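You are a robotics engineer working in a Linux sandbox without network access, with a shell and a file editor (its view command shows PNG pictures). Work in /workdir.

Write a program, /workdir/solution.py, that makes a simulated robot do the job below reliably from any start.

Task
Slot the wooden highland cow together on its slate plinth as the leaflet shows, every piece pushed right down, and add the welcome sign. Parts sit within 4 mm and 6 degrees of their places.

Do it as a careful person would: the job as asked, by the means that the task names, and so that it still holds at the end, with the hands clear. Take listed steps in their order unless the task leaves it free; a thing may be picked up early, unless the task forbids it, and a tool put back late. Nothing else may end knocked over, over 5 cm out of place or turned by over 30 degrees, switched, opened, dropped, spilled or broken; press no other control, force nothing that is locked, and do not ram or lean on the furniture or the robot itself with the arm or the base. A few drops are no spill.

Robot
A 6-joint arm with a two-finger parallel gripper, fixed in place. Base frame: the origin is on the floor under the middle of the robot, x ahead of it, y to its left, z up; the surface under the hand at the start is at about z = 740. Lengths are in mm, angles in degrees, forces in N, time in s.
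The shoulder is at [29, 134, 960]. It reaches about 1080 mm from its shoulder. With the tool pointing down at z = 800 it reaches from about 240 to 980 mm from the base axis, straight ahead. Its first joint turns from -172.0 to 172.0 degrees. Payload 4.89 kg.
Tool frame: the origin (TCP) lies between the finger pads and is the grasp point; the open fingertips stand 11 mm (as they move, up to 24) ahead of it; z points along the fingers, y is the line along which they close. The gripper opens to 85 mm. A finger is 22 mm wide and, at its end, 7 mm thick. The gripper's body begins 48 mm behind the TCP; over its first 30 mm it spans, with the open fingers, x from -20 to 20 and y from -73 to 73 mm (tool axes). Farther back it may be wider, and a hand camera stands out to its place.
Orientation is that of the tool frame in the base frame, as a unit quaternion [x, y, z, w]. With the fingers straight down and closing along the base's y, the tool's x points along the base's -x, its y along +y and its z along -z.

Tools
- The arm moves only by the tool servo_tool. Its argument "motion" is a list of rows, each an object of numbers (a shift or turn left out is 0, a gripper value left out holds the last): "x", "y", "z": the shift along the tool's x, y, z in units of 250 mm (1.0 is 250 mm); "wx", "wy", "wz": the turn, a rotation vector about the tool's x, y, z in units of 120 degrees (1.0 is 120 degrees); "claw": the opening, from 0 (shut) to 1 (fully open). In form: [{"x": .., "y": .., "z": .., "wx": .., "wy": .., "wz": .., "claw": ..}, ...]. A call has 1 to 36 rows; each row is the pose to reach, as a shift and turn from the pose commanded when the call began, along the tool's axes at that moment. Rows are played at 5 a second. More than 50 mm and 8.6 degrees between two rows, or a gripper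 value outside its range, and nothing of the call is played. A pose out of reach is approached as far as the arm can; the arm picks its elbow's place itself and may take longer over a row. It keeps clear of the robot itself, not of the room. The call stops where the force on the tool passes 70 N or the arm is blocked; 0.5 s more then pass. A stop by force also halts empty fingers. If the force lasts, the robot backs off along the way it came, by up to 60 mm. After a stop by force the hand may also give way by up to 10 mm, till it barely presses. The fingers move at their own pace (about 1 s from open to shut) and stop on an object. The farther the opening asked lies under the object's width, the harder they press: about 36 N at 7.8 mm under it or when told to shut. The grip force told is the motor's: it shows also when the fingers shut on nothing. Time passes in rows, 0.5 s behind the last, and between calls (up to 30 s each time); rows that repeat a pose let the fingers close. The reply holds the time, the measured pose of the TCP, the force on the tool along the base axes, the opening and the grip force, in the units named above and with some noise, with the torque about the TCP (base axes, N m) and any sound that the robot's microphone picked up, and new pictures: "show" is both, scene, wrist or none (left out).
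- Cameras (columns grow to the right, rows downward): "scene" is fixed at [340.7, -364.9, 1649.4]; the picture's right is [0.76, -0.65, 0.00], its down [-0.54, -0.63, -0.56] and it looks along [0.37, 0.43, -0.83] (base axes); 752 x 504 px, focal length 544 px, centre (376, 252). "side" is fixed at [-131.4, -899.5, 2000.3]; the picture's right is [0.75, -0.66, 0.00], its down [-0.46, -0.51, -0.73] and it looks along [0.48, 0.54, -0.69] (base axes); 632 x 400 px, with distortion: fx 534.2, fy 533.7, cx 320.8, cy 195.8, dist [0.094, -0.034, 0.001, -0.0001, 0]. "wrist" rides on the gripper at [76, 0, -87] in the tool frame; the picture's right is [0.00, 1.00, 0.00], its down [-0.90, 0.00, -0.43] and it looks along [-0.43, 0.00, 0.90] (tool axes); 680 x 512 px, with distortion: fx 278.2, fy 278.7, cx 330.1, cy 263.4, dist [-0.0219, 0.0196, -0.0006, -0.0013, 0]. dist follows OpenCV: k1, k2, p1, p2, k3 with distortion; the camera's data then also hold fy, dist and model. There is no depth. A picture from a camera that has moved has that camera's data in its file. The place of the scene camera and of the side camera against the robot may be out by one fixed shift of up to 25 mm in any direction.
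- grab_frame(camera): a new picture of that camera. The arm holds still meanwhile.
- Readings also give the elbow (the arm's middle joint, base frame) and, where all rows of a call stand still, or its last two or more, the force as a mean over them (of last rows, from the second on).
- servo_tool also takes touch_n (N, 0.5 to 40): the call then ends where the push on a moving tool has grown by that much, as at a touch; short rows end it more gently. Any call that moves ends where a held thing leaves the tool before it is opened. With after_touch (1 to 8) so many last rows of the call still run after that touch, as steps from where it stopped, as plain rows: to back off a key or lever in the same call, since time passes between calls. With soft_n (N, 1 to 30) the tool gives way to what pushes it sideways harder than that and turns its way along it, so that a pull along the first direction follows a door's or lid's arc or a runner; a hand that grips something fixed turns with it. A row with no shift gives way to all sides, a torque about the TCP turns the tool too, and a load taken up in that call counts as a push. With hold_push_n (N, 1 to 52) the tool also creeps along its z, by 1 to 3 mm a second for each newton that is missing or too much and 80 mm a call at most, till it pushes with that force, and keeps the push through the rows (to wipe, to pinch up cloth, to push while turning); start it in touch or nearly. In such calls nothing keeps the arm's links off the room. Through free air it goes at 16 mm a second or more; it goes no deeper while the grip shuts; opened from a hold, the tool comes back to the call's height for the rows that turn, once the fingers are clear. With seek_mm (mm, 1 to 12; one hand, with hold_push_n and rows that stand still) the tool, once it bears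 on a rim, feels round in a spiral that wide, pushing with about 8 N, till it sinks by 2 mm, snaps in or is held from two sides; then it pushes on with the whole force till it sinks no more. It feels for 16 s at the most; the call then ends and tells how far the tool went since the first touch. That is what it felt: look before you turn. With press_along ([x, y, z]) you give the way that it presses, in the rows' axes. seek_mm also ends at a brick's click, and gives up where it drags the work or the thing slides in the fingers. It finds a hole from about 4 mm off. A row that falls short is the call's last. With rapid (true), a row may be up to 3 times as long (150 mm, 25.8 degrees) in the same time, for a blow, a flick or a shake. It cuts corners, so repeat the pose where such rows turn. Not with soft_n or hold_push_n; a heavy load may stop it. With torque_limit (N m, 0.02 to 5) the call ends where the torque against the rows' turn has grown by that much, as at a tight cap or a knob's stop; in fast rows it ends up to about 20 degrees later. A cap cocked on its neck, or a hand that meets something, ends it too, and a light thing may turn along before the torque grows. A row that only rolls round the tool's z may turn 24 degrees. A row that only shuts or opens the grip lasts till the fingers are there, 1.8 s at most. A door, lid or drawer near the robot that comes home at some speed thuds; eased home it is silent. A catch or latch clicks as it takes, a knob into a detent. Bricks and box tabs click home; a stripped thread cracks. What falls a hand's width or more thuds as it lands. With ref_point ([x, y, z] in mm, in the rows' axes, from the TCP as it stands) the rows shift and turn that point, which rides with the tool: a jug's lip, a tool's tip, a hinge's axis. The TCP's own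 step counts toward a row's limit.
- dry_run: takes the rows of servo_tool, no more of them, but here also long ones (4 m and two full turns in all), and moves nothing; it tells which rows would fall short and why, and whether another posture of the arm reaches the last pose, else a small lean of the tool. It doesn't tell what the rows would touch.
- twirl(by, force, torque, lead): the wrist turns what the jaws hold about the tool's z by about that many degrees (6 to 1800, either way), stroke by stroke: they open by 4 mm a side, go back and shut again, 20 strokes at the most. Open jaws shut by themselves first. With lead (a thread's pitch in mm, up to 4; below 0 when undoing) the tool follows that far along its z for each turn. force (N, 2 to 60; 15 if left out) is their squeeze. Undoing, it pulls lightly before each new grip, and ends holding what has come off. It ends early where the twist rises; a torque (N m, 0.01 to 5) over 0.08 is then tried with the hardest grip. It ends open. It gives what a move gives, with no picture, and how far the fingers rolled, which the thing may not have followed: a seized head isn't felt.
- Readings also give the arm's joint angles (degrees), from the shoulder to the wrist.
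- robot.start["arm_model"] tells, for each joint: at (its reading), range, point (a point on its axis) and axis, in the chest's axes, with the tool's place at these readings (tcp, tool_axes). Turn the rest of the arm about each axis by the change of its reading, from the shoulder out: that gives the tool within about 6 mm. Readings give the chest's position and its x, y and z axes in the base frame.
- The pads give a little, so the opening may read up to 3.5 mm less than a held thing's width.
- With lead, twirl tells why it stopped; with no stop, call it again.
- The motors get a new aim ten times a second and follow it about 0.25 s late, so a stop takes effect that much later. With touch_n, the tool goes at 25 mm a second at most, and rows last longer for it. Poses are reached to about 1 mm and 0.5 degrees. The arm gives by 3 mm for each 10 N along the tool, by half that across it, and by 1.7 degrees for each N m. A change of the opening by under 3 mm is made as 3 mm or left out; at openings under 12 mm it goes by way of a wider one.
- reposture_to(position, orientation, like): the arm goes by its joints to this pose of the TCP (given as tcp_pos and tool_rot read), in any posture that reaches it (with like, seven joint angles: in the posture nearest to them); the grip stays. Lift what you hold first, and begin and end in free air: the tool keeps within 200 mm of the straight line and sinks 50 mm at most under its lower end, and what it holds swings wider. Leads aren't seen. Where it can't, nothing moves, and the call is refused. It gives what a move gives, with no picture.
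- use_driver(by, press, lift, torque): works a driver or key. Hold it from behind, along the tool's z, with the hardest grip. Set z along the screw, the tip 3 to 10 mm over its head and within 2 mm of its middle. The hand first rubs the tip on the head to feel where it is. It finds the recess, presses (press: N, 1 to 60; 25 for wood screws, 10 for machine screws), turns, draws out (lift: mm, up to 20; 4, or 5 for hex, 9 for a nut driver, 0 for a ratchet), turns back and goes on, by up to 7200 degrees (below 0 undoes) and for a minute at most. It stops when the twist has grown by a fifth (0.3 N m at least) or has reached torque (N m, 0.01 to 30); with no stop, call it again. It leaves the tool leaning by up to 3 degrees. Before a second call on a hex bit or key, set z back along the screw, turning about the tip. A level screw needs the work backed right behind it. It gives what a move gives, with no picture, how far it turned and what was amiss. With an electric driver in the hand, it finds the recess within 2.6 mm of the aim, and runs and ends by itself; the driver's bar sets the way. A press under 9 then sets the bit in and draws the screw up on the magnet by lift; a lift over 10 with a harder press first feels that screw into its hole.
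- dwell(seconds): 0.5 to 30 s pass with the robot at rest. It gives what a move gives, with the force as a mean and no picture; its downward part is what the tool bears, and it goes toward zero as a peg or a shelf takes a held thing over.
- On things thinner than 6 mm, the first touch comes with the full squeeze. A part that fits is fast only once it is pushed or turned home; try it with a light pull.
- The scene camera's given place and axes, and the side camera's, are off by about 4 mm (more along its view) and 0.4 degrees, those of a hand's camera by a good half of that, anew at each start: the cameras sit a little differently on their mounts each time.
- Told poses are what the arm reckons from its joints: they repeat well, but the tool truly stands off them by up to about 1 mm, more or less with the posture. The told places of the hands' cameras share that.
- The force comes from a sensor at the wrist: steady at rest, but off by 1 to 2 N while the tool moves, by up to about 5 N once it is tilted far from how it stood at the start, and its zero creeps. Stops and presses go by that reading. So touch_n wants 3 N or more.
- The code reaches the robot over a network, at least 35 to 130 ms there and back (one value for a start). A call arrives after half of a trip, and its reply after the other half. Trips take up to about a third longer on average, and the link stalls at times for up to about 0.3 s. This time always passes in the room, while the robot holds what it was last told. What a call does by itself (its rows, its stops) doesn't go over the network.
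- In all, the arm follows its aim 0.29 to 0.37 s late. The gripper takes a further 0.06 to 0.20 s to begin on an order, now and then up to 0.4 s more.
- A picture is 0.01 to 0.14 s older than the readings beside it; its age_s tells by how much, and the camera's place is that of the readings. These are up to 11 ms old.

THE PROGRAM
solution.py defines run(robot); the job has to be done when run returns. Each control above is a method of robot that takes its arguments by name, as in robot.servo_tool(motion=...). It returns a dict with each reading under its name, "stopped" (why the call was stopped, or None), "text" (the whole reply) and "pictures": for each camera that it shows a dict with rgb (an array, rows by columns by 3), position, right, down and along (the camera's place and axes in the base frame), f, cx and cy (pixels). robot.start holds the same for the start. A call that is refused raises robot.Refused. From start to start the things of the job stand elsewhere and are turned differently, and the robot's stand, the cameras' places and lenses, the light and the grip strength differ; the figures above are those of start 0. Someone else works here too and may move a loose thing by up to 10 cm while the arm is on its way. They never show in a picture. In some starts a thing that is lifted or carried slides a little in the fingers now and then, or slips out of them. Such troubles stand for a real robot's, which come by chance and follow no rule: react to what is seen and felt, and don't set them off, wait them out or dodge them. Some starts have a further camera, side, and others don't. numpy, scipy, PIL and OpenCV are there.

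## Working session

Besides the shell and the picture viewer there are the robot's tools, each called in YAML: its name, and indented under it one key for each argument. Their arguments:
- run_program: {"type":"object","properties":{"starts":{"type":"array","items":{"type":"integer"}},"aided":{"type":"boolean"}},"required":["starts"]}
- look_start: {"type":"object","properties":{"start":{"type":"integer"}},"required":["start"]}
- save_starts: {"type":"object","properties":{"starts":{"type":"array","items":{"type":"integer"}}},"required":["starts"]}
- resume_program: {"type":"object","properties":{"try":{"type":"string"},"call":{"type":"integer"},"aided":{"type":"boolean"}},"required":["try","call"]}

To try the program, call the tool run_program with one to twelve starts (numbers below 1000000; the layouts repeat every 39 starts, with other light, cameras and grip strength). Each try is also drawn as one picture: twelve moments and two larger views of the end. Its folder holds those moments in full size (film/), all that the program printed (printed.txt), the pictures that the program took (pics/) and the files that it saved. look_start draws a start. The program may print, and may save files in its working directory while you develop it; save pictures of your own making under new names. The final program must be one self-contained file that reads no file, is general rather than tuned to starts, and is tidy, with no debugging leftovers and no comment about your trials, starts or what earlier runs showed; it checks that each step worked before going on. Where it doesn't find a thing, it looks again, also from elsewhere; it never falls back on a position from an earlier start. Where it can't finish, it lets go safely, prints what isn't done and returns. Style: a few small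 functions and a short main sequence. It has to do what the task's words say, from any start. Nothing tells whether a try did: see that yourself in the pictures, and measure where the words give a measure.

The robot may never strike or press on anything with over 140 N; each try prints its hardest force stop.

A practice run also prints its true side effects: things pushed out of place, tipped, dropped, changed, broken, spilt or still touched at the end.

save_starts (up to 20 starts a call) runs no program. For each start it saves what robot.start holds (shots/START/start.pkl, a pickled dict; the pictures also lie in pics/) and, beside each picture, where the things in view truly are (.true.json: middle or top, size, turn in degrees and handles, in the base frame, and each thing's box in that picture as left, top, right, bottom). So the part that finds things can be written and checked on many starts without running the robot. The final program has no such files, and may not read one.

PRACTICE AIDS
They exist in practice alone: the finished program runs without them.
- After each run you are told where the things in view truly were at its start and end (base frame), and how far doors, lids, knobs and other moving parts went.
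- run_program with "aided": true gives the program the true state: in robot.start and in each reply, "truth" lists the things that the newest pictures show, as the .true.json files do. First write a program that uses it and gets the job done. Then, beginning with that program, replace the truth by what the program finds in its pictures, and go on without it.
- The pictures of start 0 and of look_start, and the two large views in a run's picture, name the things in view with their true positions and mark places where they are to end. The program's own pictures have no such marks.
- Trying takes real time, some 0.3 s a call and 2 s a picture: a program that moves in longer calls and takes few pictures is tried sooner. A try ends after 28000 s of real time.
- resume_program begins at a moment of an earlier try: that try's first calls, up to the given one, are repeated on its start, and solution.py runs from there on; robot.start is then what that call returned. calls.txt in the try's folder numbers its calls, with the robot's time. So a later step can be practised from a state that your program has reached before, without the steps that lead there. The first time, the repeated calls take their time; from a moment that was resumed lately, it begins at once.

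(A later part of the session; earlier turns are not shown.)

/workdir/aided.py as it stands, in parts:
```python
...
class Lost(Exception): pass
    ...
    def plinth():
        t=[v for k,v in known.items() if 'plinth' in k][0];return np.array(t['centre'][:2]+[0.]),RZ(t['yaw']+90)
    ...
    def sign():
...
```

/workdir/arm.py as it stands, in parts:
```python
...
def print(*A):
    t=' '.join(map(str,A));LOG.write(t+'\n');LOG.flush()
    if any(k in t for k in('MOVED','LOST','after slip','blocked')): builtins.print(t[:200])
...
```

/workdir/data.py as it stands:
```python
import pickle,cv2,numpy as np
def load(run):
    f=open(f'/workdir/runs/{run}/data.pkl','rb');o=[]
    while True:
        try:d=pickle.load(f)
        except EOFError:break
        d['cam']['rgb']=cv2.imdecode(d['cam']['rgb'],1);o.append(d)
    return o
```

View /workdir/v/d.png

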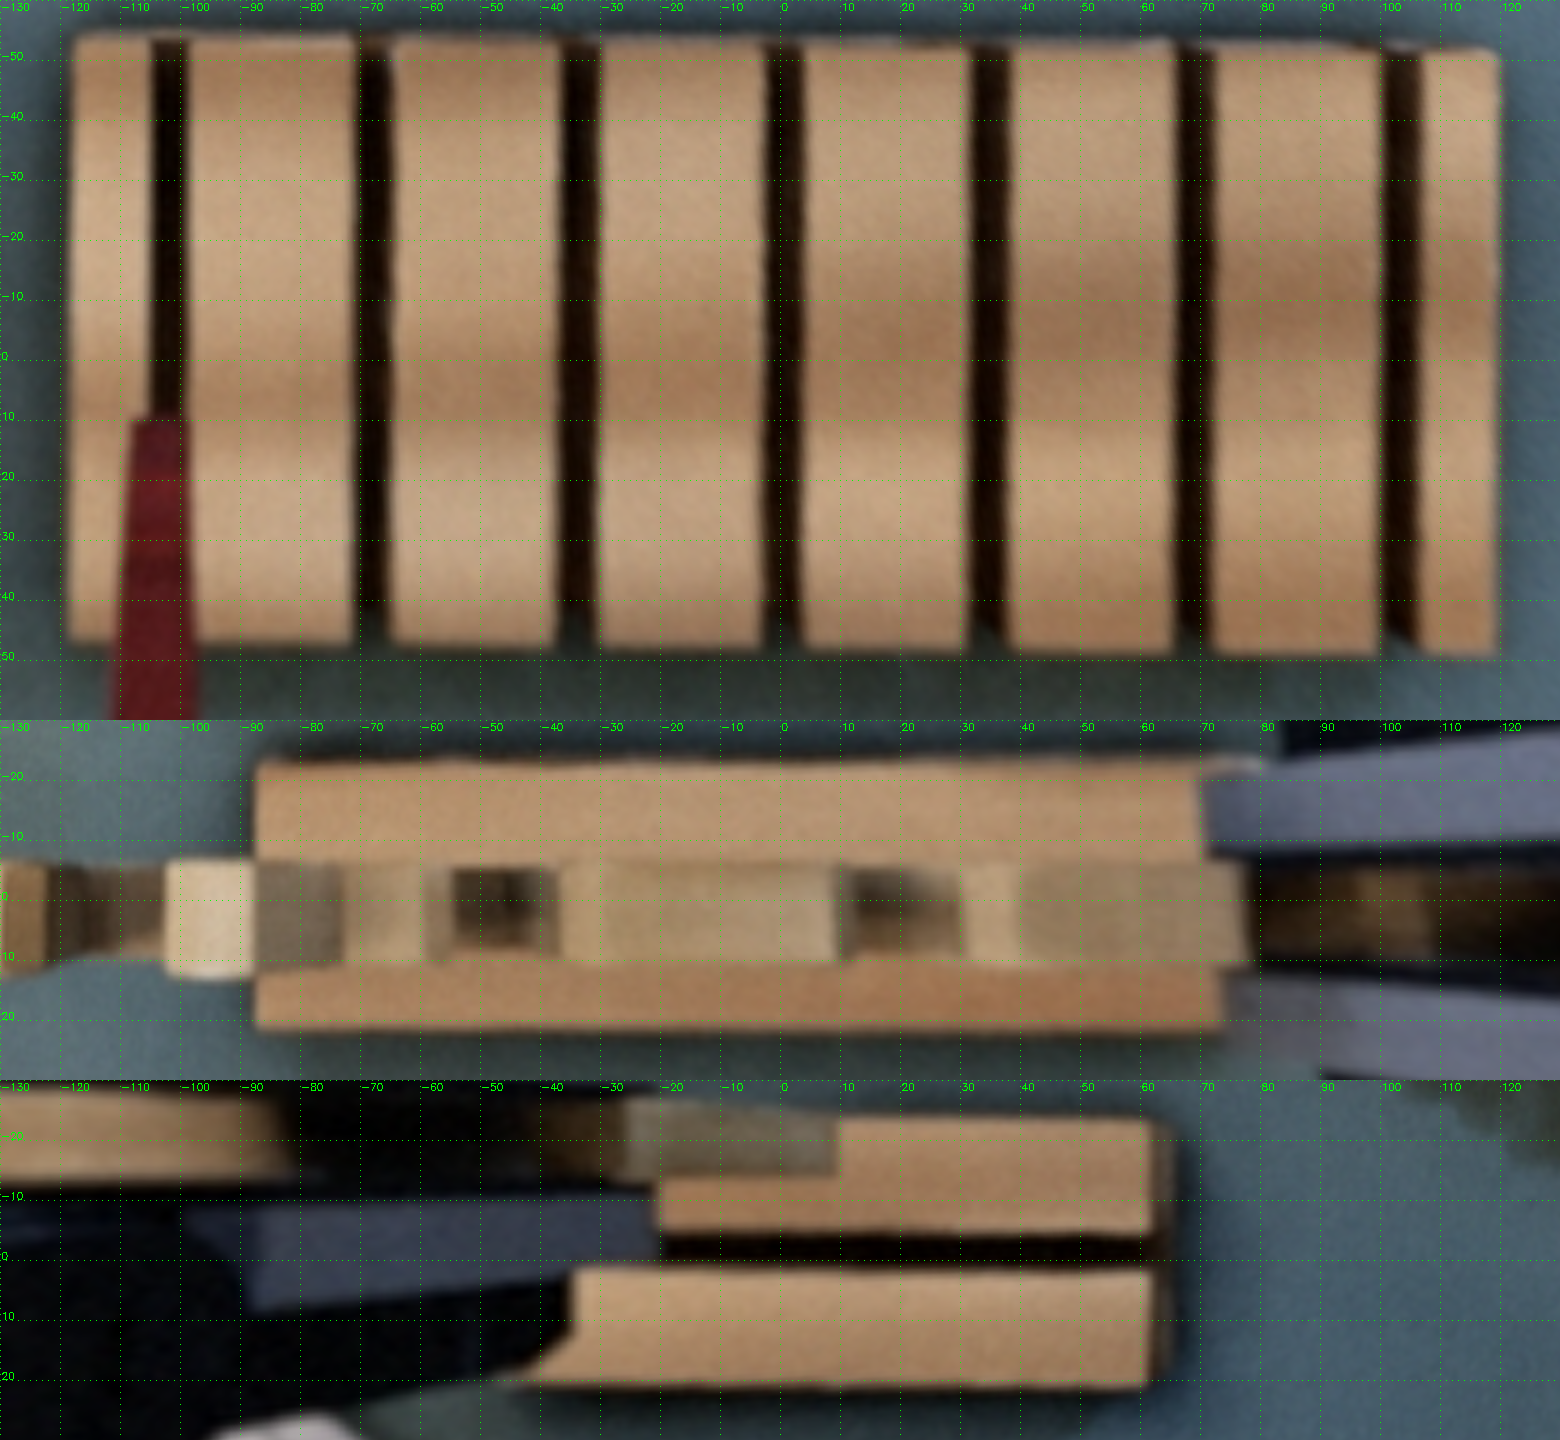

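```bash
cd /workdir && mkdir -p src
cat > src/a_geom.py <<'E'
"""Slots the wooden highland cow together on its plinth and adds the welcome sign.

Lengths are in mm, angles in degrees, poses are 4 x 4 matrices in the base frame.
Things are found by fitting the edges of their shapes to the wrist camera's pictures.
"""
import itertools

import cv2
import numpy as np
from scipy.optimize import least_squares, linear_sum_assignment
from scipy.spatial.transform import Rotation

# ---------------------------------------------------------------- poses

inv = np.linalg.inv
norm = np.linalg.norm


def at(x=0.0, y=0.0, z=0.0):
    pose = np.eye(4)
    pose[:3, 3] = x, y, z
    return pose


def twist(v):
    """The pose of a shift v[:3] and a rotation vector v[3:]."""
    pose = at(*v[:3])
    pose[:3, :3] = cv2.Rodrigues(np.radians(np.array(v[3:], float)))[0]
    return pose


def untwist(pose):
    return np.r_[pose[:3, 3], Rotation.from_matrix(pose[:3, :3]).as_rotvec(degrees=True)]


def rx(angle):
    return twist([0, 0, 0, angle, 0, 0])


def ry(angle):
    return twist([0, 0, 0, 0, angle, 0])


def rz(angle):
    return twist([0, 0, 0, 0, 0, angle])


def apply(pose, points):
    return np.asarray(points) @ pose[:3, :3].T + pose[:3, 3]


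def yaw_of(pose):
    return np.degrees(np.arctan2(pose[1, 0], pose[0, 0]))


X, Y, Z, RX, RY, RZ = np.eye(6)
E
cat > src/b_kit.py <<'E'


# ---------------------------------------------------------------- the kit

TABLE = 740.0
THICK = 6.0       # of every piece
SLOT = 6.8        # width of every slot
FOOT = 6.0        # height of the slots' floors over the table, in holders and plinth
PLINTH_TOP = 20.0


class Shape:
    """An outline in the x-z plane of `frame`, with a thickness along its y."""

    def __init__(self, outline, thickness=THICK, frame=np.eye(4), holes=(), above=-1e3):
        self.outline = np.array(outline, float)
        self.to_flat = inv(frame)
        (x0, z0), (x1, z1) = self.outline.min(0), self.outline.max(0)
        self.low, self.high = np.array([x0, -thickness / 2, z0]), np.array([x1, thickness / 2, z1])
        solid = np.zeros((int(4 * (z1 - z0)) + 2, int(4 * (x1 - x0)) + 2), np.uint8)
        cv2.fillPoly(solid, [np.int32(4 * (self.outline - (x0, z0)))], 1)
        self.solid = cv2.erode(solid, np.ones((5, 5)), borderValue=0) > 0
        ends = []
        for loop in [self.outline, *map(np.array, holes)]:
            for before, a, b in zip(np.roll(loop, 1, 0), loop, np.roll(loop, -1, 0)):
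                near, far = (a[0], self.low[1], a[1]), (a[0], self.high[1], a[1])
                ends += [(near, (b[0], near[1], b[1])), (far, (b[0], far[1], b[1]))]
                if (a - before) @ (b - a) < 0.8 * norm(a - before) * norm(b - a):
                    ends.append((near, far))
        points, steps = [], []
        for a, b in apply(frame, ends):
            count = max(1, round(norm(b - a) / 2.5))
            if min(a[2], b[2]) > above:
                points += [a + (b - a) * (k + 0.5) / count for k in range(count)]
                steps += [(b - a) / count] * count
        self.points, self.steps = np.array(points), np.array(steps)

    def hides(self, pose, eye, points):
        """Which of the points this shape hides from the eye."""
        local = self.to_flat @ inv(pose)
        eye = apply(local, eye)
        rays = apply(local, points) - eye + 1e-9
        a, b = (self.low + 0.4 - eye) / rays, (self.high - 0.4 - eye) / rays
        enter, leave = np.minimum(a, b).max(1).clip(0), np.maximum(a, b).min(1).clip(max=1)
        hidden = enter < leave
        depth = np.linspace(enter[hidden], leave[hidden], 14)
        cells = np.int32(4 * (eye + depth[..., None] * rays[hidden] - self.low))
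        hidden[hidden] = self.solid[cells[..., 2], cells[..., 0]].any(0)
        return hidden


def mirrored(half):
    return half + [(-x, z) for x, z in half[::-1] if x]


def slotted(side, depth):
    """A symmetric piece: `side` runs up from its foot, the slot opens downward."""
    return Shape(mirrored([(SLOT / 2, depth), (SLOT / 2, 2), (SLOT / 2 + 2, 0)] + side))


def dome(width, height, shaggy=True):
    w = width / 2
    curve = np.array([(0, 1), (.31, .988), (.584, .938), (.776, .854), (.892, .741), (.969, .595), (1, .38)])
    curve = curve[::-1] * (w, height)
    side = []
    for x in np.arange(11, w - 8, 9) if shaggy else ():
        side += [(x - 2.5, 0), (x, 7), (x + 2.5, 0)]
    side += [(w - 5, 0), (w, 7)]
    for z in np.arange(16, 0.6 * height, 11) if shaggy else ():
        lower, upper = np.interp([z - 4.5, z], curve[:, 1], curve[:, 0])
        side += [(lower, z - 4.5), (upper - 4.5, z + 2), (upper, z)]
    return side + [(x, z) for x, z in curve if z > side[-1][1] + 2]


def notch(x, rim, floor, way):
    """A slot at x with a chamfered mouth, for an outline that runs along `way` (+1 or -1)."""
    w, inward = way * SLOT / 2, np.sign(floor - rim) * 2
    return [(x - w - 2 * way, rim), (x - w, rim + inward), (x - w, floor),
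            (x + w, floor), (x + w, rim + inward), (x + w + 2 * way, rim)]


def backbone():
    outline = [(-95, 7.6), (-88.6, 0)] + notch(-48, 0, 17, 1) + notch(48, 0, 17, 1)
    outline += [(72.5, 0), (84.6, 18), (156, 20.5), (156, 47)] + notch(146, 47, 32, -1) + [(136, 47), (133, 75)]
    for x, floor in (125, 61), (104, 50), (83, 55):
        outline += notch(x, 75, floor, -1)
    outline += [(74.2, 75), (69.7, 65)]
    for x in 60, 36, 12, -12, -36, -60, -84:
        outline += notch(x, 65, 42, -1)
    return Shape(outline + [(-95, 59.7)])


def holder(length, width, slots):
    """A block with slots along its x."""
    outline = [(-width / 2, 18), (-width / 2, 0), (width / 2, 0), (width / 2, 18)]
    for y in sorted(slots, reverse=True):
        outline += [(y + SLOT / 2, 18), (y + SLOT / 2, FOOT), (y - SLOT / 2, FOOT), (y - SLOT / 2, 18)]
    return Shape(outline, length, rz(90), above=17)


def box(x, y, width, length):
    return [(x + i * width / 2, y + j * length / 2) for i, j in ((-1, -1), (1, -1), (1, 1), (-1, 1))]


# A piece's origin is the middle of its foot (the backbone's: between its legs), z is up.
SHAPES = {
    'legs': Shape(mirrored([(8, 44), (14, 34), (14, 0), (33, 0), (35, 2), (35, 16), (29, 89), (5.4, 89),
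                            (3.4, 87), (3.4, 71)])),
    'backbone': backbone(),
    'large rib': slotted(dome(94, 97), 53),
    'medium rib': slotted(dome(84, 86), 49),
    'small rib': slotted(dome(72, 74), 44),
    'horns': slotted([(16, 0), (20.5, 5), (20.5, 37), (23, 40), (41, 40), (59.5, 49.5), (66, 70), (53, 58.5),
                      (38, 52.5), (0, 56.5)], 22),
    'face': slotted([(17, 0), (26, 25), (26, 41), (41, 40), (46, 47.5), (27, 57), (16.5, 68)], 30),
    'muzzle': slotted(dome(42, 43, shaggy=False), 22),
    'fringe': slotted(dome(54, 47), 15),
    'sign': Shape(mirrored([(49, 0), (50, 1), (50, 34), (46, 38)])),
    'tail': slotted(dome(48, 64), 36),
}
LEG_SLOTS, SIGN_SLOT = (38, -58), -56
# The plinth's origin is on the table under its middle; y points to the head, the sign is toward -x.
PLINTH = Shape(box(0, 0, 140, 260), PLINTH_TOP, at(z=PLINTH_TOP / 2) @ rx(-90), above=PLINTH_TOP - 1,
               holes=[box(0, y, 70.8, SLOT) for y in LEG_SLOTS] + [box(SIGN_SLOT, 0, SLOT, 101.8)])
RACK_PITCH = 34
E
cat > src/c_vision.py <<'E'


# ---------------------------------------------------------------- vision

TIP = 24.2        # how far the nearly shut fingertips stand ahead of the TCP


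def gripper_shape(opening):
    w = opening / 2
    side = [(w + 10, TIP + 3), (w + 17, TIP - 5), (w + 19, TIP - 38), (w + 37, TIP - 46), (76, TIP - 95), (76, -110)]
    return Shape(mirrored(side), 34, rz(90))


class View:
    """A picture of the wrist camera; `mount` corrects the camera's told place."""

    def __init__(self, picture, tool, opening):
        self.told = at(*picture['position'])
        axes = np.array([picture[k] for k in ('right', 'down', 'along')]).T
        self.told[:3, :3] = Rotation.from_matrix(axes).as_matrix()
        self.mount, self.tool, self.gripper = np.eye(4), tool, gripper_shape(opening)
        self.focal = np.array([picture['f'], picture.get('fy', picture['f'])])
        self.centre = np.array([picture['cx'], picture['cy']])
        self.dist = picture.get('dist', np.zeros(5))
        self.image = cv2.GaussianBlur(np.float32(picture['rgb']), (0, 0), 0.8)
        scale = 8 * np.sqrt(cv2.blur(self.image, (7, 7)).mean(2, keepdims=True) / 100 + 0.2)
        self.slopes = [cv2.Sobel(self.image, -1, *way) / scale for way in ((1, 0), (0, 1))]

    @property
    def camera(self):
        return self.told @ self.mount

    def project(self, points):
        local = apply(inv(self.camera), points)
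        x, y = np.moveaxis(local[..., :2] / local[..., 2:].clip(1), -1, 0).clip(-3, 3)
        k1, k2, p1, p2, k3 = self.dist
        r = x * x + y * y
        radial = 1 + r * (k1 + r * (k2 + r * k3))
        return np.stack([x * radial + 2 * p1 * x * y + p2 * (r + 2 * x * x),
                         y * radial + 2 * p2 * x * y + p1 * (r + 2 * y * y)], -1) * self.focal + self.centre

    def sees(self, points, things):
        """Which points are in the picture and not behind the gripper or one of the things."""
        pixels = self.project(points)
        seen = ((pixels > 4) & (pixels < np.array(self.image.shape[1::-1]) - 5)).all(-1)
        for shape, pose in [(self.gripper, self.tool), *things]:
            seen[seen] = ~shape.hides(pose, self.camera[:3, 3], points[seen])
        return seen


def sample(image, pixels):
    return cv2.remap(image, np.float32(pixels), None, cv2.INTER_LINEAR, borderMode=cv2.BORDER_REPLICATE)


class Edges:
    """The visible edge points of some things in a view, and the picture's edges that lie near each."""

    def __init__(self, view, things, others, reach):
        points = np.vstack([apply(pose, shape.points) for shape, pose in things])
        steps = np.vstack([shape.steps @ pose[:3, :3].T for shape, pose in things])
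        seen = view.sees(points, [*things, *others])
        self.view, self.points = view, points[seen]
        self.pixels = view.project(self.points)
        along = view.project(self.points + steps[seen]) - self.pixels
        length = norm(along, axis=1) + 1e-6
        self.weight = length.clip(max=4) / 4
        self.normal = along[:, ::-1] * (1, -1) / length[:, None]
        self.found, self.strength = np.zeros((2, len(length), 6))
        if len(length):
            self.search(np.arange(-reach - 1, reach + 1.1, 0.5))

    def search(self, offsets):
        nx, ny = self.normal.T[..., None, None]
        line = self.pixels[:, None] + offsets[:, None] * self.normal[:, None]
        gx, gy = (sample(slope, line) for slope in self.view.slopes)
        across, along = norm(gx * nx + gy * ny, axis=2), norm(gy * nx - gx * ny, axis=2)
        a, b, c = across[:, :-4], across[:, 2:-2], across[:, 4:]
        peak = (b > across[:, 1:-3]) & (b >= across[:, 3:-1])
        place = offsets[2:-2] + ((c - a) / (2 * (2 * b - a - c).clip(1e-3))).clip(-0.5, 0.5)
        clear = (b - 1.5 * along[:, 2:-2] - 1).clip(0) * peak
        strength = clear / (clear + 4)
        best = np.argsort(-strength, axis=1)[:, :6]
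        self.found, self.strength = (np.take_along_axis(v, best, 1) for v in (place, strength))

    def shift(self, motion):
        """How far, in pixels across the edges, a motion takes the points."""
        return ((self.view.project(apply(motion, self.points)) - self.pixels) * self.normal).sum(1)

    def nearest(self, shift, spread):
        """For edges shifted so far: the best picture edge of each, and how well it fits."""
        fit = self.strength * np.exp(-0.5 * ((self.found - shift[:, None]) / spread) ** 2)
        rows, best = np.arange(len(fit)), fit.argmax(1)
        return self.found[rows, best], fit[rows, best] * self.weight


def best_on_grid(edges, slopes, spans, reach):
    """Tries all combinations of the free motions within their spans, a pixel or so apart."""
    offsets = np.arange(-reach, reach + 0.1, 0.5)
    table = np.vstack([np.stack([e.nearest(np.full(len(e.points), t), 1.2)[1] for t in offsets], 1) for e in edges])
    keep = np.linspace(0, len(table) - 1, min(len(table), 700)).astype(int)
    table, slopes = np.pad(table[keep], ((0, 0), (1, 1))), np.vstack(slopes)[keep]
    counts = np.ceil(spans * np.sqrt((slopes ** 2).mean(0)) / 1.2).astype(int).clip(1, 12)
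    grid = np.array(list(itertools.product(*(np.linspace(-s, s, 2 * n + 1) for s, n in zip(spans, counts)))))
    cells = np.rint(2 * (np.float32(grid) @ np.float32(slopes.T) + reach) + 1).astype(int).clip(0, len(offsets) + 1)
    score = table[np.arange(len(table)), cells].sum(1)
    return grid[(score * (1 - 0.03 * ((grid / spans) ** 2).sum(1))).argmax()]


def fit(views, pose, parts, motions, others=()):
    """Moves a body of parts (shape, pose in the body) by the motions (twists, each as long as the
    search is to go) till its edges lie on those of the views. Gives the pose and a score from 0 to 1."""
    motions = np.array(motions, float)
    spans = norm(motions, axis=1)
    units = motions / spans[:, None]
    moved = np.zeros(len(spans))
    for coarse in True, False:
        placed = pose @ twist(moved @ units)
        things = [(shape, placed @ local) for shape, local in parts]
        edges = [Edges(view, things, others, 3) for view in views]
        if sum(e.weight.sum() for e in edges) < 5:
            return pose, 0.0
        nudges = [pose @ twist(moved @ units + 0.1 * unit) @ inv(placed) for unit in units]
        slopes = [np.stack([10 * e.shift(nudge) for nudge in nudges], 1) for e in edges]
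        step = np.zeros(len(spans))
        if coarse:
            reach = int(min(30, np.percentile(np.abs(np.vstack(slopes)) @ spans, 90) + 2))
            for e in edges:
                if len(e.points):
                    e.search(np.arange(-reach - 1, reach + 1.1, 0.5))
            step = best_on_grid(edges, slopes, spans, reach)
        for spread in (1.2, 1.0) if coarse else (1.0, 0.8, 0.7, 0.7, 0.7):
            matrix = np.diag(2 / spans ** 2)
            pull = -matrix @ (moved + step)
            for e, slope in zip(edges, slopes):
                found, weight = e.nearest(slope @ step, spread)
                matrix = matrix + slope.T * weight @ slope
                pull = pull + slope.T * weight @ (found - slope @ step)
            step = step + np.linalg.solve(matrix, pull)
        moved = moved + step
    support = sum(e.nearest(slope @ step, 0.9)[1].sum() for e, slope in zip(edges, slopes))
    return pose @ twist(moved @ units), support / sum(e.weight.sum() for e in edges)
E
cat > dev.py <<'E'
import glob,pickle,time,sys
exec(''.join(open(f).read() for f in sorted(glob.glob('/workdir/src/*.py'))))
import data
NAMES={'pair of legs':'legs','cow backbone':'backbone','pair of horns':'horns','cow face':'face','cow muzzle':'muzzle','cow fringe':'fringe','welcome sign':'sign','cow tail':'tail'}
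def mkview(d):
    T=at(*d['tcp']);T[:3,:3]=Rotation.from_quat(d['rot']).as_matrix()
    return View(d['cam'],T,d['opening'])
def tpose(t):
    n=NAMES.get(t['name'],t['name']);x,y,z=t['centre']
    if 'plinth' in n: return at(x,y,TABLE)@rz(t['yaw']+90)
    if 'slotted' in n: return at(x,y,TABLE)@rz(t['yaw']+90)
    if 'grooved' in n: return at(x,y,TABLE)@rz(t['yaw']+180)
    if n=='backbone': return at(x,y,t['foot_top_z'][0])@rz(t['yaw']+180)@at(-30.5)
    return at(x,y,t['foot_top_z'][0])@rz(t['yaw'])
def draw(view,things,others=(),s=2,col=(0,255,0),im=None):
    if im is None: im=cv2.resize(np.uint8(view.image[...,::-1]),None,fx=s,fy=s,interpolation=cv2.INTER_CUBIC)
    e=Edges(view,things,others,3);w=e.nearest(np.zeros(len(e.points)),.9)[1]/e.weight
    for p,k in zip(e.pixels,w): cv2.circle(im,tuple(np.int32((p+.5)*s-.5+.5)),1 if s>2 else 0,col if k>.3 else (0,0,255),-1)
    return im
def diff(A,B): return np.round(untwist(inv(B)@A),2)
np.set_printoptions(suppress=True,linewidth=200)
E
cat > t1.py <<'E'
from dev import *
D=data.load('014_start9')
for d in D[:6]:
    v=mkview(d);t=[t for t in D[4]['truth'] if 'plinth' in t['name']][0];T=tpose(t);t0=time.time()
    P,s=fit([v],T,[(PLINTH,np.eye(4))],[8*X,8*Y,3*RZ]);P2,s2=fit([v],P,[(PLINTH,np.eye(4))],[2*X,2*Y,6*Z,1*RZ])
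    print(d['tag'],diff(P,T),round(s,2),diff(P2,T),round(s2,2),round(time.time()-t0,2))
d=[d for d in D if d['tag']=='look pair of legs'][0];v=mkview(d)
t=[t for t in d['truth'] if t['size'][0]==202][0];T=tpose(t)
sl=(np.arange(6)[::-1]-2.5)*34;parts=[(holder(100,202,sl),np.eye(4))]+[(SHAPES[n],at(0,y,FOOT)) for n,y in zip(['large rib','legs','face','small rib','muzzle','medium rib'],sl)]
t0=time.time();P,s=fit([v],T,parts,[8*X,8*Y,3*RZ]);P,s=fit([v],P,parts,[2*X,2*Y,6*Z,RZ]);print(diff(P,T),s,time.time()-t0)
im=draw(v,[(a,P@b) for a,b in parts],s=4);cv2.imwrite('v/a.png',im[400:1300,600:2200])
E
python3 t1.py
```

```text
survey [-0.82 -1.3   0.    0.    0.    0.23] 0.69 [-1.39  1.    2.8   0.    0.    0.18] 0.79 0.02
survey [-2.31  0.38  0.    0.    0.    0.24] 0.77 [-2.35  0.35  0.23  0.    0.    0.24] 0.77 0.01
survey [-3.8   0.84  0.    0.    0.    0.2 ] 0.82 [-3.77  0.94 -0.11  0.    0.    0.2 ] 0.82 0.01
calib [-1.59 -1.29  0.    0.    0.    0.15] 0.76 [-1.55 -1.22  0.68  0.    0.    0.15] 0.78 0.02
calib [-2.39  0.59  0.    0.    0.    0.02] 0.72 [-2.43  0.58  0.86  0.    0.    0.03] 0.75 0.02
calib [-0.45  1.6   0.    0.    0.    0.2 ] 0.76 [-0.44  1.55  0.32  0.    0.    0.21] 0.76 0.02
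[-2.98  0.2   0.8   0.    0.   -0.24] 0.5285204872429047 0.0533750057220459
```

View /workdir/v/a.png

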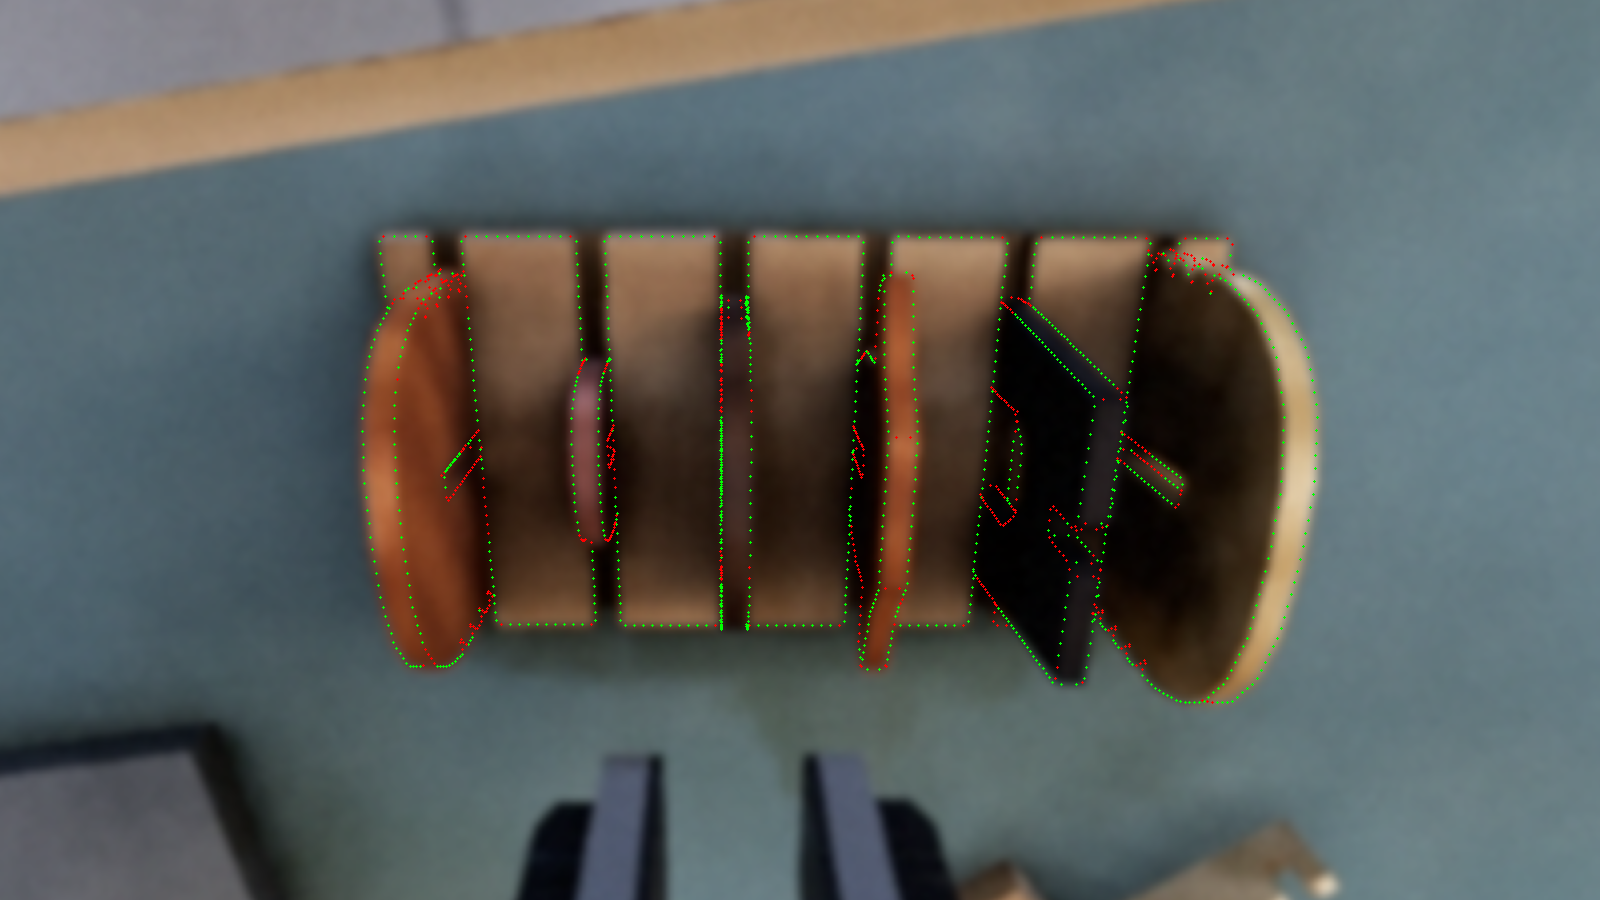

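```bash
cd /workdir && cat > src/d_find.py <<'E'


# ---------------------------------------------------------------- finding things

CELL = 2.0        # of the maps of the table


class Piece:
    def __init__(self, name, local=np.eye(4)):
        self.name, self.shape, self.local = name, SHAPES[name], local


class Stand:
    """A loose thing on the table that pieces stand in: a rack, a holder or the plinth."""

    def __init__(self, name, shape, pieces=(), slots=()):
        self.name, self.shape, self.pieces, self.slots = name, shape, list(pieces), slots
        self.pose = None

    def parts(self):
        return [(self.shape, np.eye(4))] + [(piece.shape, piece.local) for piece in self.pieces]

    def things(self, but=None):
        return [(self.shape, self.pose)] + [(p.shape, self.pose @ p.local) for p in self.pieces if p is not but]


def level_grid(centre, half, height):
    xs, ys = (np.arange(c - h, c + h, CELL) for c, h in zip(centre, half))
    return np.stack(np.meshgrid(xs, ys, [height]), -1)[:, :, 0]


def edge_map(views, grid):
    """The views' edges laid on a level grid, as complex numbers with twice the edges' angle."""
    total, count = 0, 0.3
    for view in views:
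        seen = view.sees(grid.reshape(-1, 3), []).reshape(grid.shape[:2])
        flat = np.sqrt(sample(view.image, view.project(grid)).clip(0) + 20)
        square = ((cv2.Sobel(flat, -1, 1, 0) + 1j * cv2.Sobel(flat, -1, 0, 1)) ** 2).sum(2)
        total, count = total + seen * square / (np.abs(square) + 12), count + seen
    return total / count


def candidates(views, shape, centre, half, yaws, count):
    """Poses at which the top face of the shape best matches the views."""
    grid = level_grid(centre, half, TABLE + shape.points[0, 2])
    edges = edge_map(views, grid)
    maps = [cv2.GaussianBlur(np.float32(part), (0, 0), 0.8) for part in (edges.real, edges.imag)]
    radius = int(norm(shape.points[:, :2], axis=1).max() / CELL) + 2
    scores = []
    for yaw in yaws:
        cells = np.rint(apply(rz(yaw), shape.points) / CELL).astype(int) + radius
        steps = apply(rz(yaw), shape.steps)
        kernel = np.zeros((2 * radius + 1,) * 2, complex)
        kernel[cells[:, 1], cells[:, 0]] = -np.exp(2j * np.arctan2(steps[:, 1], steps[:, 0]))
        scores.append(sum(cv2.filter2D(m, -1, np.float32(k), borderType=cv2.BORDER_CONSTANT)
                          for m, k in zip(maps, (kernel.real, kernel.imag))))
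    best, turn = np.max(scores, 0), np.argmax(scores, 0)
    rows, cols = np.nonzero((best == cv2.dilate(best, np.ones((7, 7)))) & (best > 0))
    order = np.argsort(-best[rows, cols])[:count]
    return [at(*grid[r, c, :2], TABLE) @ rz(yaws[turn[r, c]]) for r, c in zip(rows[order], cols[order])]


def best_fit(views, poses, parts, others=()):
    fits = [fit(views, pose, parts, [6 * X, 6 * Y, 2.5 * RZ], others) for pose in poses]
    return max(fits, key=lambda result: result[1], default=(None, 0.0))


def calibrate(views, stands):
    """The correction of the camera's place on the hand that makes the views agree with each other."""
    matches = []
    for (k, stand), view in itertools.product(enumerate(stands), views):
        pose, _ = fit([view], stand.pose, stand.parts(), [8 * X, 8 * Y, 2 * RZ])
        pose, score = fit([view], pose, stand.parts(), [2 * X, 2 * Y, 7 * Z, RZ])
        if score > 0.4:
            edges = Edges(view, [(stand.shape, pose)], [(s, pose @ p) for s, p in stand.parts()[1:]], 3)
            found, weight = edges.nearest(np.zeros(len(edges.points)), 0.9)
            matches.append((k, edges, apply(inv(pose), edges.points), found, np.sqrt(weight)))

    def misfit(v):
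        poses = [stand.pose @ at(x, y) @ rz(yaw) for stand, (x, y, yaw) in zip(stands, v[6:].reshape(-1, 3))]
        errors = [v[:6] / (2.5, 2.5, 4, 0.25, 0.25, 0.25), v[6:] / 30]
        for k, edges, points, found, weight in matches:
            edges.view.mount = twist(v[:6])
            pixels = edges.view.project(apply(poses[k], points))
            errors.append(weight * (((pixels - edges.pixels) * edges.normal).sum(1) - found) / 1.5)
        return np.concatenate(errors)

    return twist(least_squares(misfit, np.zeros(6 + 3 * len(stands)), diff_step=None).x[:6])
E
cat > t2.py <<'E'
from dev import *
def mk():
    st=[Stand('plinth',PLINTH)]
    for names in (['large rib','legs','face','small rib','muzzle','medium rib'],['tail','medium rib','horns','legs','small rib','fringe','large rib']):
        n=len(names);sl=(np.arange(n)[::-1]-(n-1)/2)*34
        st.append(Stand('rack',holder(100,34*n-2,sl),[Piece(a,at(0,y,FOOT)) for a,y in zip(names,sl)],sl))
    st.append(Stand('bb',holder(170,44,[0]),[Piece('backbone',at(5,0,FOOT))]))
    st.append(Stand('sign',holder(120,44,[0]),[Piece('sign',at(0,0,FOOT))]))
    return st
SZ=[260,202,236,170,120]
if __name__=='__main__':
  for run in sys.argv[1:]:
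    D=data.load(run);V=[mkview(d) for d in D[:6]];st=mk();print(run)
    for s,sz in zip(st,SZ):
        t0=time.time();C=candidates(V[:3],s.shape,(850,0),(330,700),np.arange(-90,90,2.),10);t1=time.time()
        R=[fit(V[:3],c@rz(f),s.parts(),[6*X,6*Y,2.5*RZ]) for c in C for f in (0,180)]
        T=[t for d in D[:40] for t in d['truth'] if t['size'][0]==sz][:1]
        k=np.argmax([r[1] for r in R]);s.pose=R[k][0]
        other=max([r[1] for r in R if norm(r[0][:3,3]-s.pose[:3,3])>8]+[0])
        print(' ',s.name,k,'%.2f flip %.2f other %.2f'%(R[k][1],R[k^1][1],other),diff(s.pose,tpose(T[0]))[[0,1,5]] if T else s.pose[:2,3],'%.1f %.1f'%(t1-t0,time.time()-t1))
    t0=time.time();print(np.round(untwist(calibrate([V[1]]+V[3:],st[:3])),2),np.round(untwist(calibrate([V[1]]+V[3:],st[:1])),2),np.round(untwist(calibrate(V,st)),2),round(time.time()-t0,1))
E
python3 t2.py 014_start{0,1,2,9,10,21,38} 013_start7
```

```text
014_start0
  plinth 0 0.75 flip 0.41 other 0.39 [-0.63 -0.84  0.03] 1.4 0.4
  rack 8 0.57 flip 0.40 other 0.44 [-0.44 -0.76  0.24] 1.6 0.8
  rack 0 0.58 flip 0.34 other 0.45 [-0.28 -1.24 -0.32] 1.8 1.0
  bb 0 0.53 flip 0.30 other 0.41 [ 0.09  0.31 -0.1 ] 1.4 0.4
  sign 1 0.66 flip 0.66 other 0.49 [ -1.06   0.56 179.59] 2.5 0.2
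[-0.67  0.2   0.33  0.04  0.12 -0.14] [-0.41  0.07  0.22  0.01  0.06 -0.1 ] [-0.59 -0.44  0.35 -0.09  0.09 -0.05] 1.0
014_start1
  plinth 0 0.67 flip 0.37 other 0.41 [-5.12  3.5  -0.06] 1.4 0.3
  rack 2 0.56 flip 0.37 other 0.36 [-5.58  0.32 -0.28] 1.5 0.8
  rack 0 0.47 flip 0.27 other 0.36 [-5.82  1.04  0.04] 1.6 0.9
  bb 0 0.49 flip 0.28 other 0.40 [ 2.23  6.05 -0.47] 1.3 0.4
  sign 0 0.67 flip 0.67 other 0.41 [ 982.23553016 -279.19652691] 2.3 0.2
[-1.2   3.12 -0.12 -0.19 -0.31 -0.05] [-1.57  3.19 -0.14 -0.18 -0.22 -0.09] [-1.13  3.15 -0.03 -0.18 -0.32 -0.1 ] 1.1
014_start2
  plinth 0 0.77 flip 0.46 other 0.42 [ 0.53 -2.68  0.01] 1.3 0.4
  rack 2 0.55 flip 0.29 other 0.36 [ 1.14 -2.55  0.31] 1.5 0.8
  rack 0 0.53 flip 0.33 other 0.33 [-0.44 -2.56  0.21] 1.6 1.0
  bb 16 0.23 flip 0.22 other 0.23 [-307.19  170.05  178.72] 1.3 0.4
  sign 0 0.66 flip 0.66 other 0.26 [ 967.51525414 -347.74081563] 2.4 0.1
[ 3.39  0.37 -0.23  0.03 -0.13 -0.05] [ 3.23  0.44 -0.25  0.04 -0.1  -0.05] [ 3.27  0.05 -0.21 -0.03 -0.11 -0.06] 1.3
014_start9
  plinth 0 0.54 flip 0.30 other 0.27 [-2.22  0.4   0.12] 1.3 0.3
  rack 2 0.54 flip 0.37 other 0.33 [-3.12 -0.37 -0.44] 1.4 0.8
  rack 0 0.43 flip 0.27 other 0.34 [-2.55 -0.13  0.38] 1.6 1.0
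  bb 3 0.50 flip 0.34 other 0.20 [ 2.59  3.69 -0.12] 1.3 0.6
  sign 10 0.41 flip 0.41 other 0.40 [950.12542869 373.48840125] 2.3 0.2
[-1.59  1.16  1.32  0.05  0.2   0.17] [-1.36  1.4   1.28  0.1   0.16  0.15] [-1.23  1.12  1.59  0.08  0.1   0.3 ] 1.1
014_start10
  plinth 0 0.67 flip 0.42 other 0.45 [-0.36  0.35 -0.  ] 1.3 0.3
  rack 0 0.45 flip 0.31 other 0.28 [-0.69 -0.51  0.1 ] 1.5 0.8
  rack 0 0.35 flip 0.25 other 0.32 [-1.28  0.03 -0.23] 1.6 1.0
  bb 12 0.45 flip 0.39 other 0.21 [  34.4     0.05 -179.9 ] 1.3 0.6
  sign 4 0.44 flip 0.44 other 0.33 [1008.86207324  315.49539336] 2.4 0.2
[-1.02 -0.81  2.71  0.02  0.18 -0.09] [-1.   -0.36  2.75  0.12  0.17 -0.03] [-0.99 -1.01  2.84 -0.01  0.16  0.03] 1.2
014_start21
  plinth 0 0.62 flip 0.37 other 0.32 [ 1.78 -1.49  0.01] 1.4 0.3
  rack 2 0.44 flip 0.29 other 0.33 [ 2.77 -0.6   0.15] 1.4 0.8
  rack 0 0.41 flip 0.26 other 0.27 [ 1.92  1.35 -0.37] 1.6 1.0
  bb 10 0.20 flip 0.18 other 0.20 [-112.28  299.08  148.32] 1.3 0.4
  sign 0 0.35 flip 0.35 other 0.34 [867.78816206  10.51103297] 2.2 0.2
[ 0.21 -1.62 -4.15 -0.13 -0.05 -0.1 ] [ 0.39 -1.38 -4.15 -0.08 -0.09 -0.05] [ 0.27 -1.76 -3.92 -0.14 -0.08  0.03] 1.1
014_start38
  plinth 0 0.76 flip 0.45 other 0.41 [-2.48 -0.99 -0.07] 1.3 0.3
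  rack 4 0.58 flip 0.27 other 0.41 [-1.04 -1.51 -0.18] 1.3 0.8
  rack 0 0.54 flip 0.32 other 0.33 [-2.14 -0.88  0.35] 1.5 0.9
  bb 3 0.18 flip 0.17 other 0.17 [-269.31  185.37   -5.25] 1.3 0.4
  sign 3 0.32 flip 0.31 other 0.31 [858.5325826  -42.24166941] 2.2 0.2
[-1.2   2.75  0.77  0.09  0.12 -0.24] [-1.53  2.38  0.59 -0.01  0.17 -0.09] [-1.3   1.93  0.72 -0.08  0.11 -0.05] 1.3
013_start7
  plinth 0 0.45 flip 0.25 other 0.36 [ 1.09 -3.65 -0.08] 1.3 0.3
  rack 0 0.29 flip 0.29 other 0.29 [ 240.09 -522.65   15.81] 1.3 0.7
  rack 0 0.39 flip 0.29 other 0.25 [ 1.41 -0.81 -0.06] 1.6 0.9
  bb 1 0.39 flip 0.31 other 0.17 [ 0.07  1.44 -0.34] 1.3 0.3
  sign 1 0.65 flip 0.65 other 0.38 [ 1.16 -0.26 -0.48] 2.2 0.2
[ 0.99  0.76 -5.26 -0.1   0.15  0.03] [ 1.11  0.87 -5.2  -0.07  0.12 -0.  ] [ 1.32  0.23 -5.2  -0.2   0.07  0.02] 1.1
```

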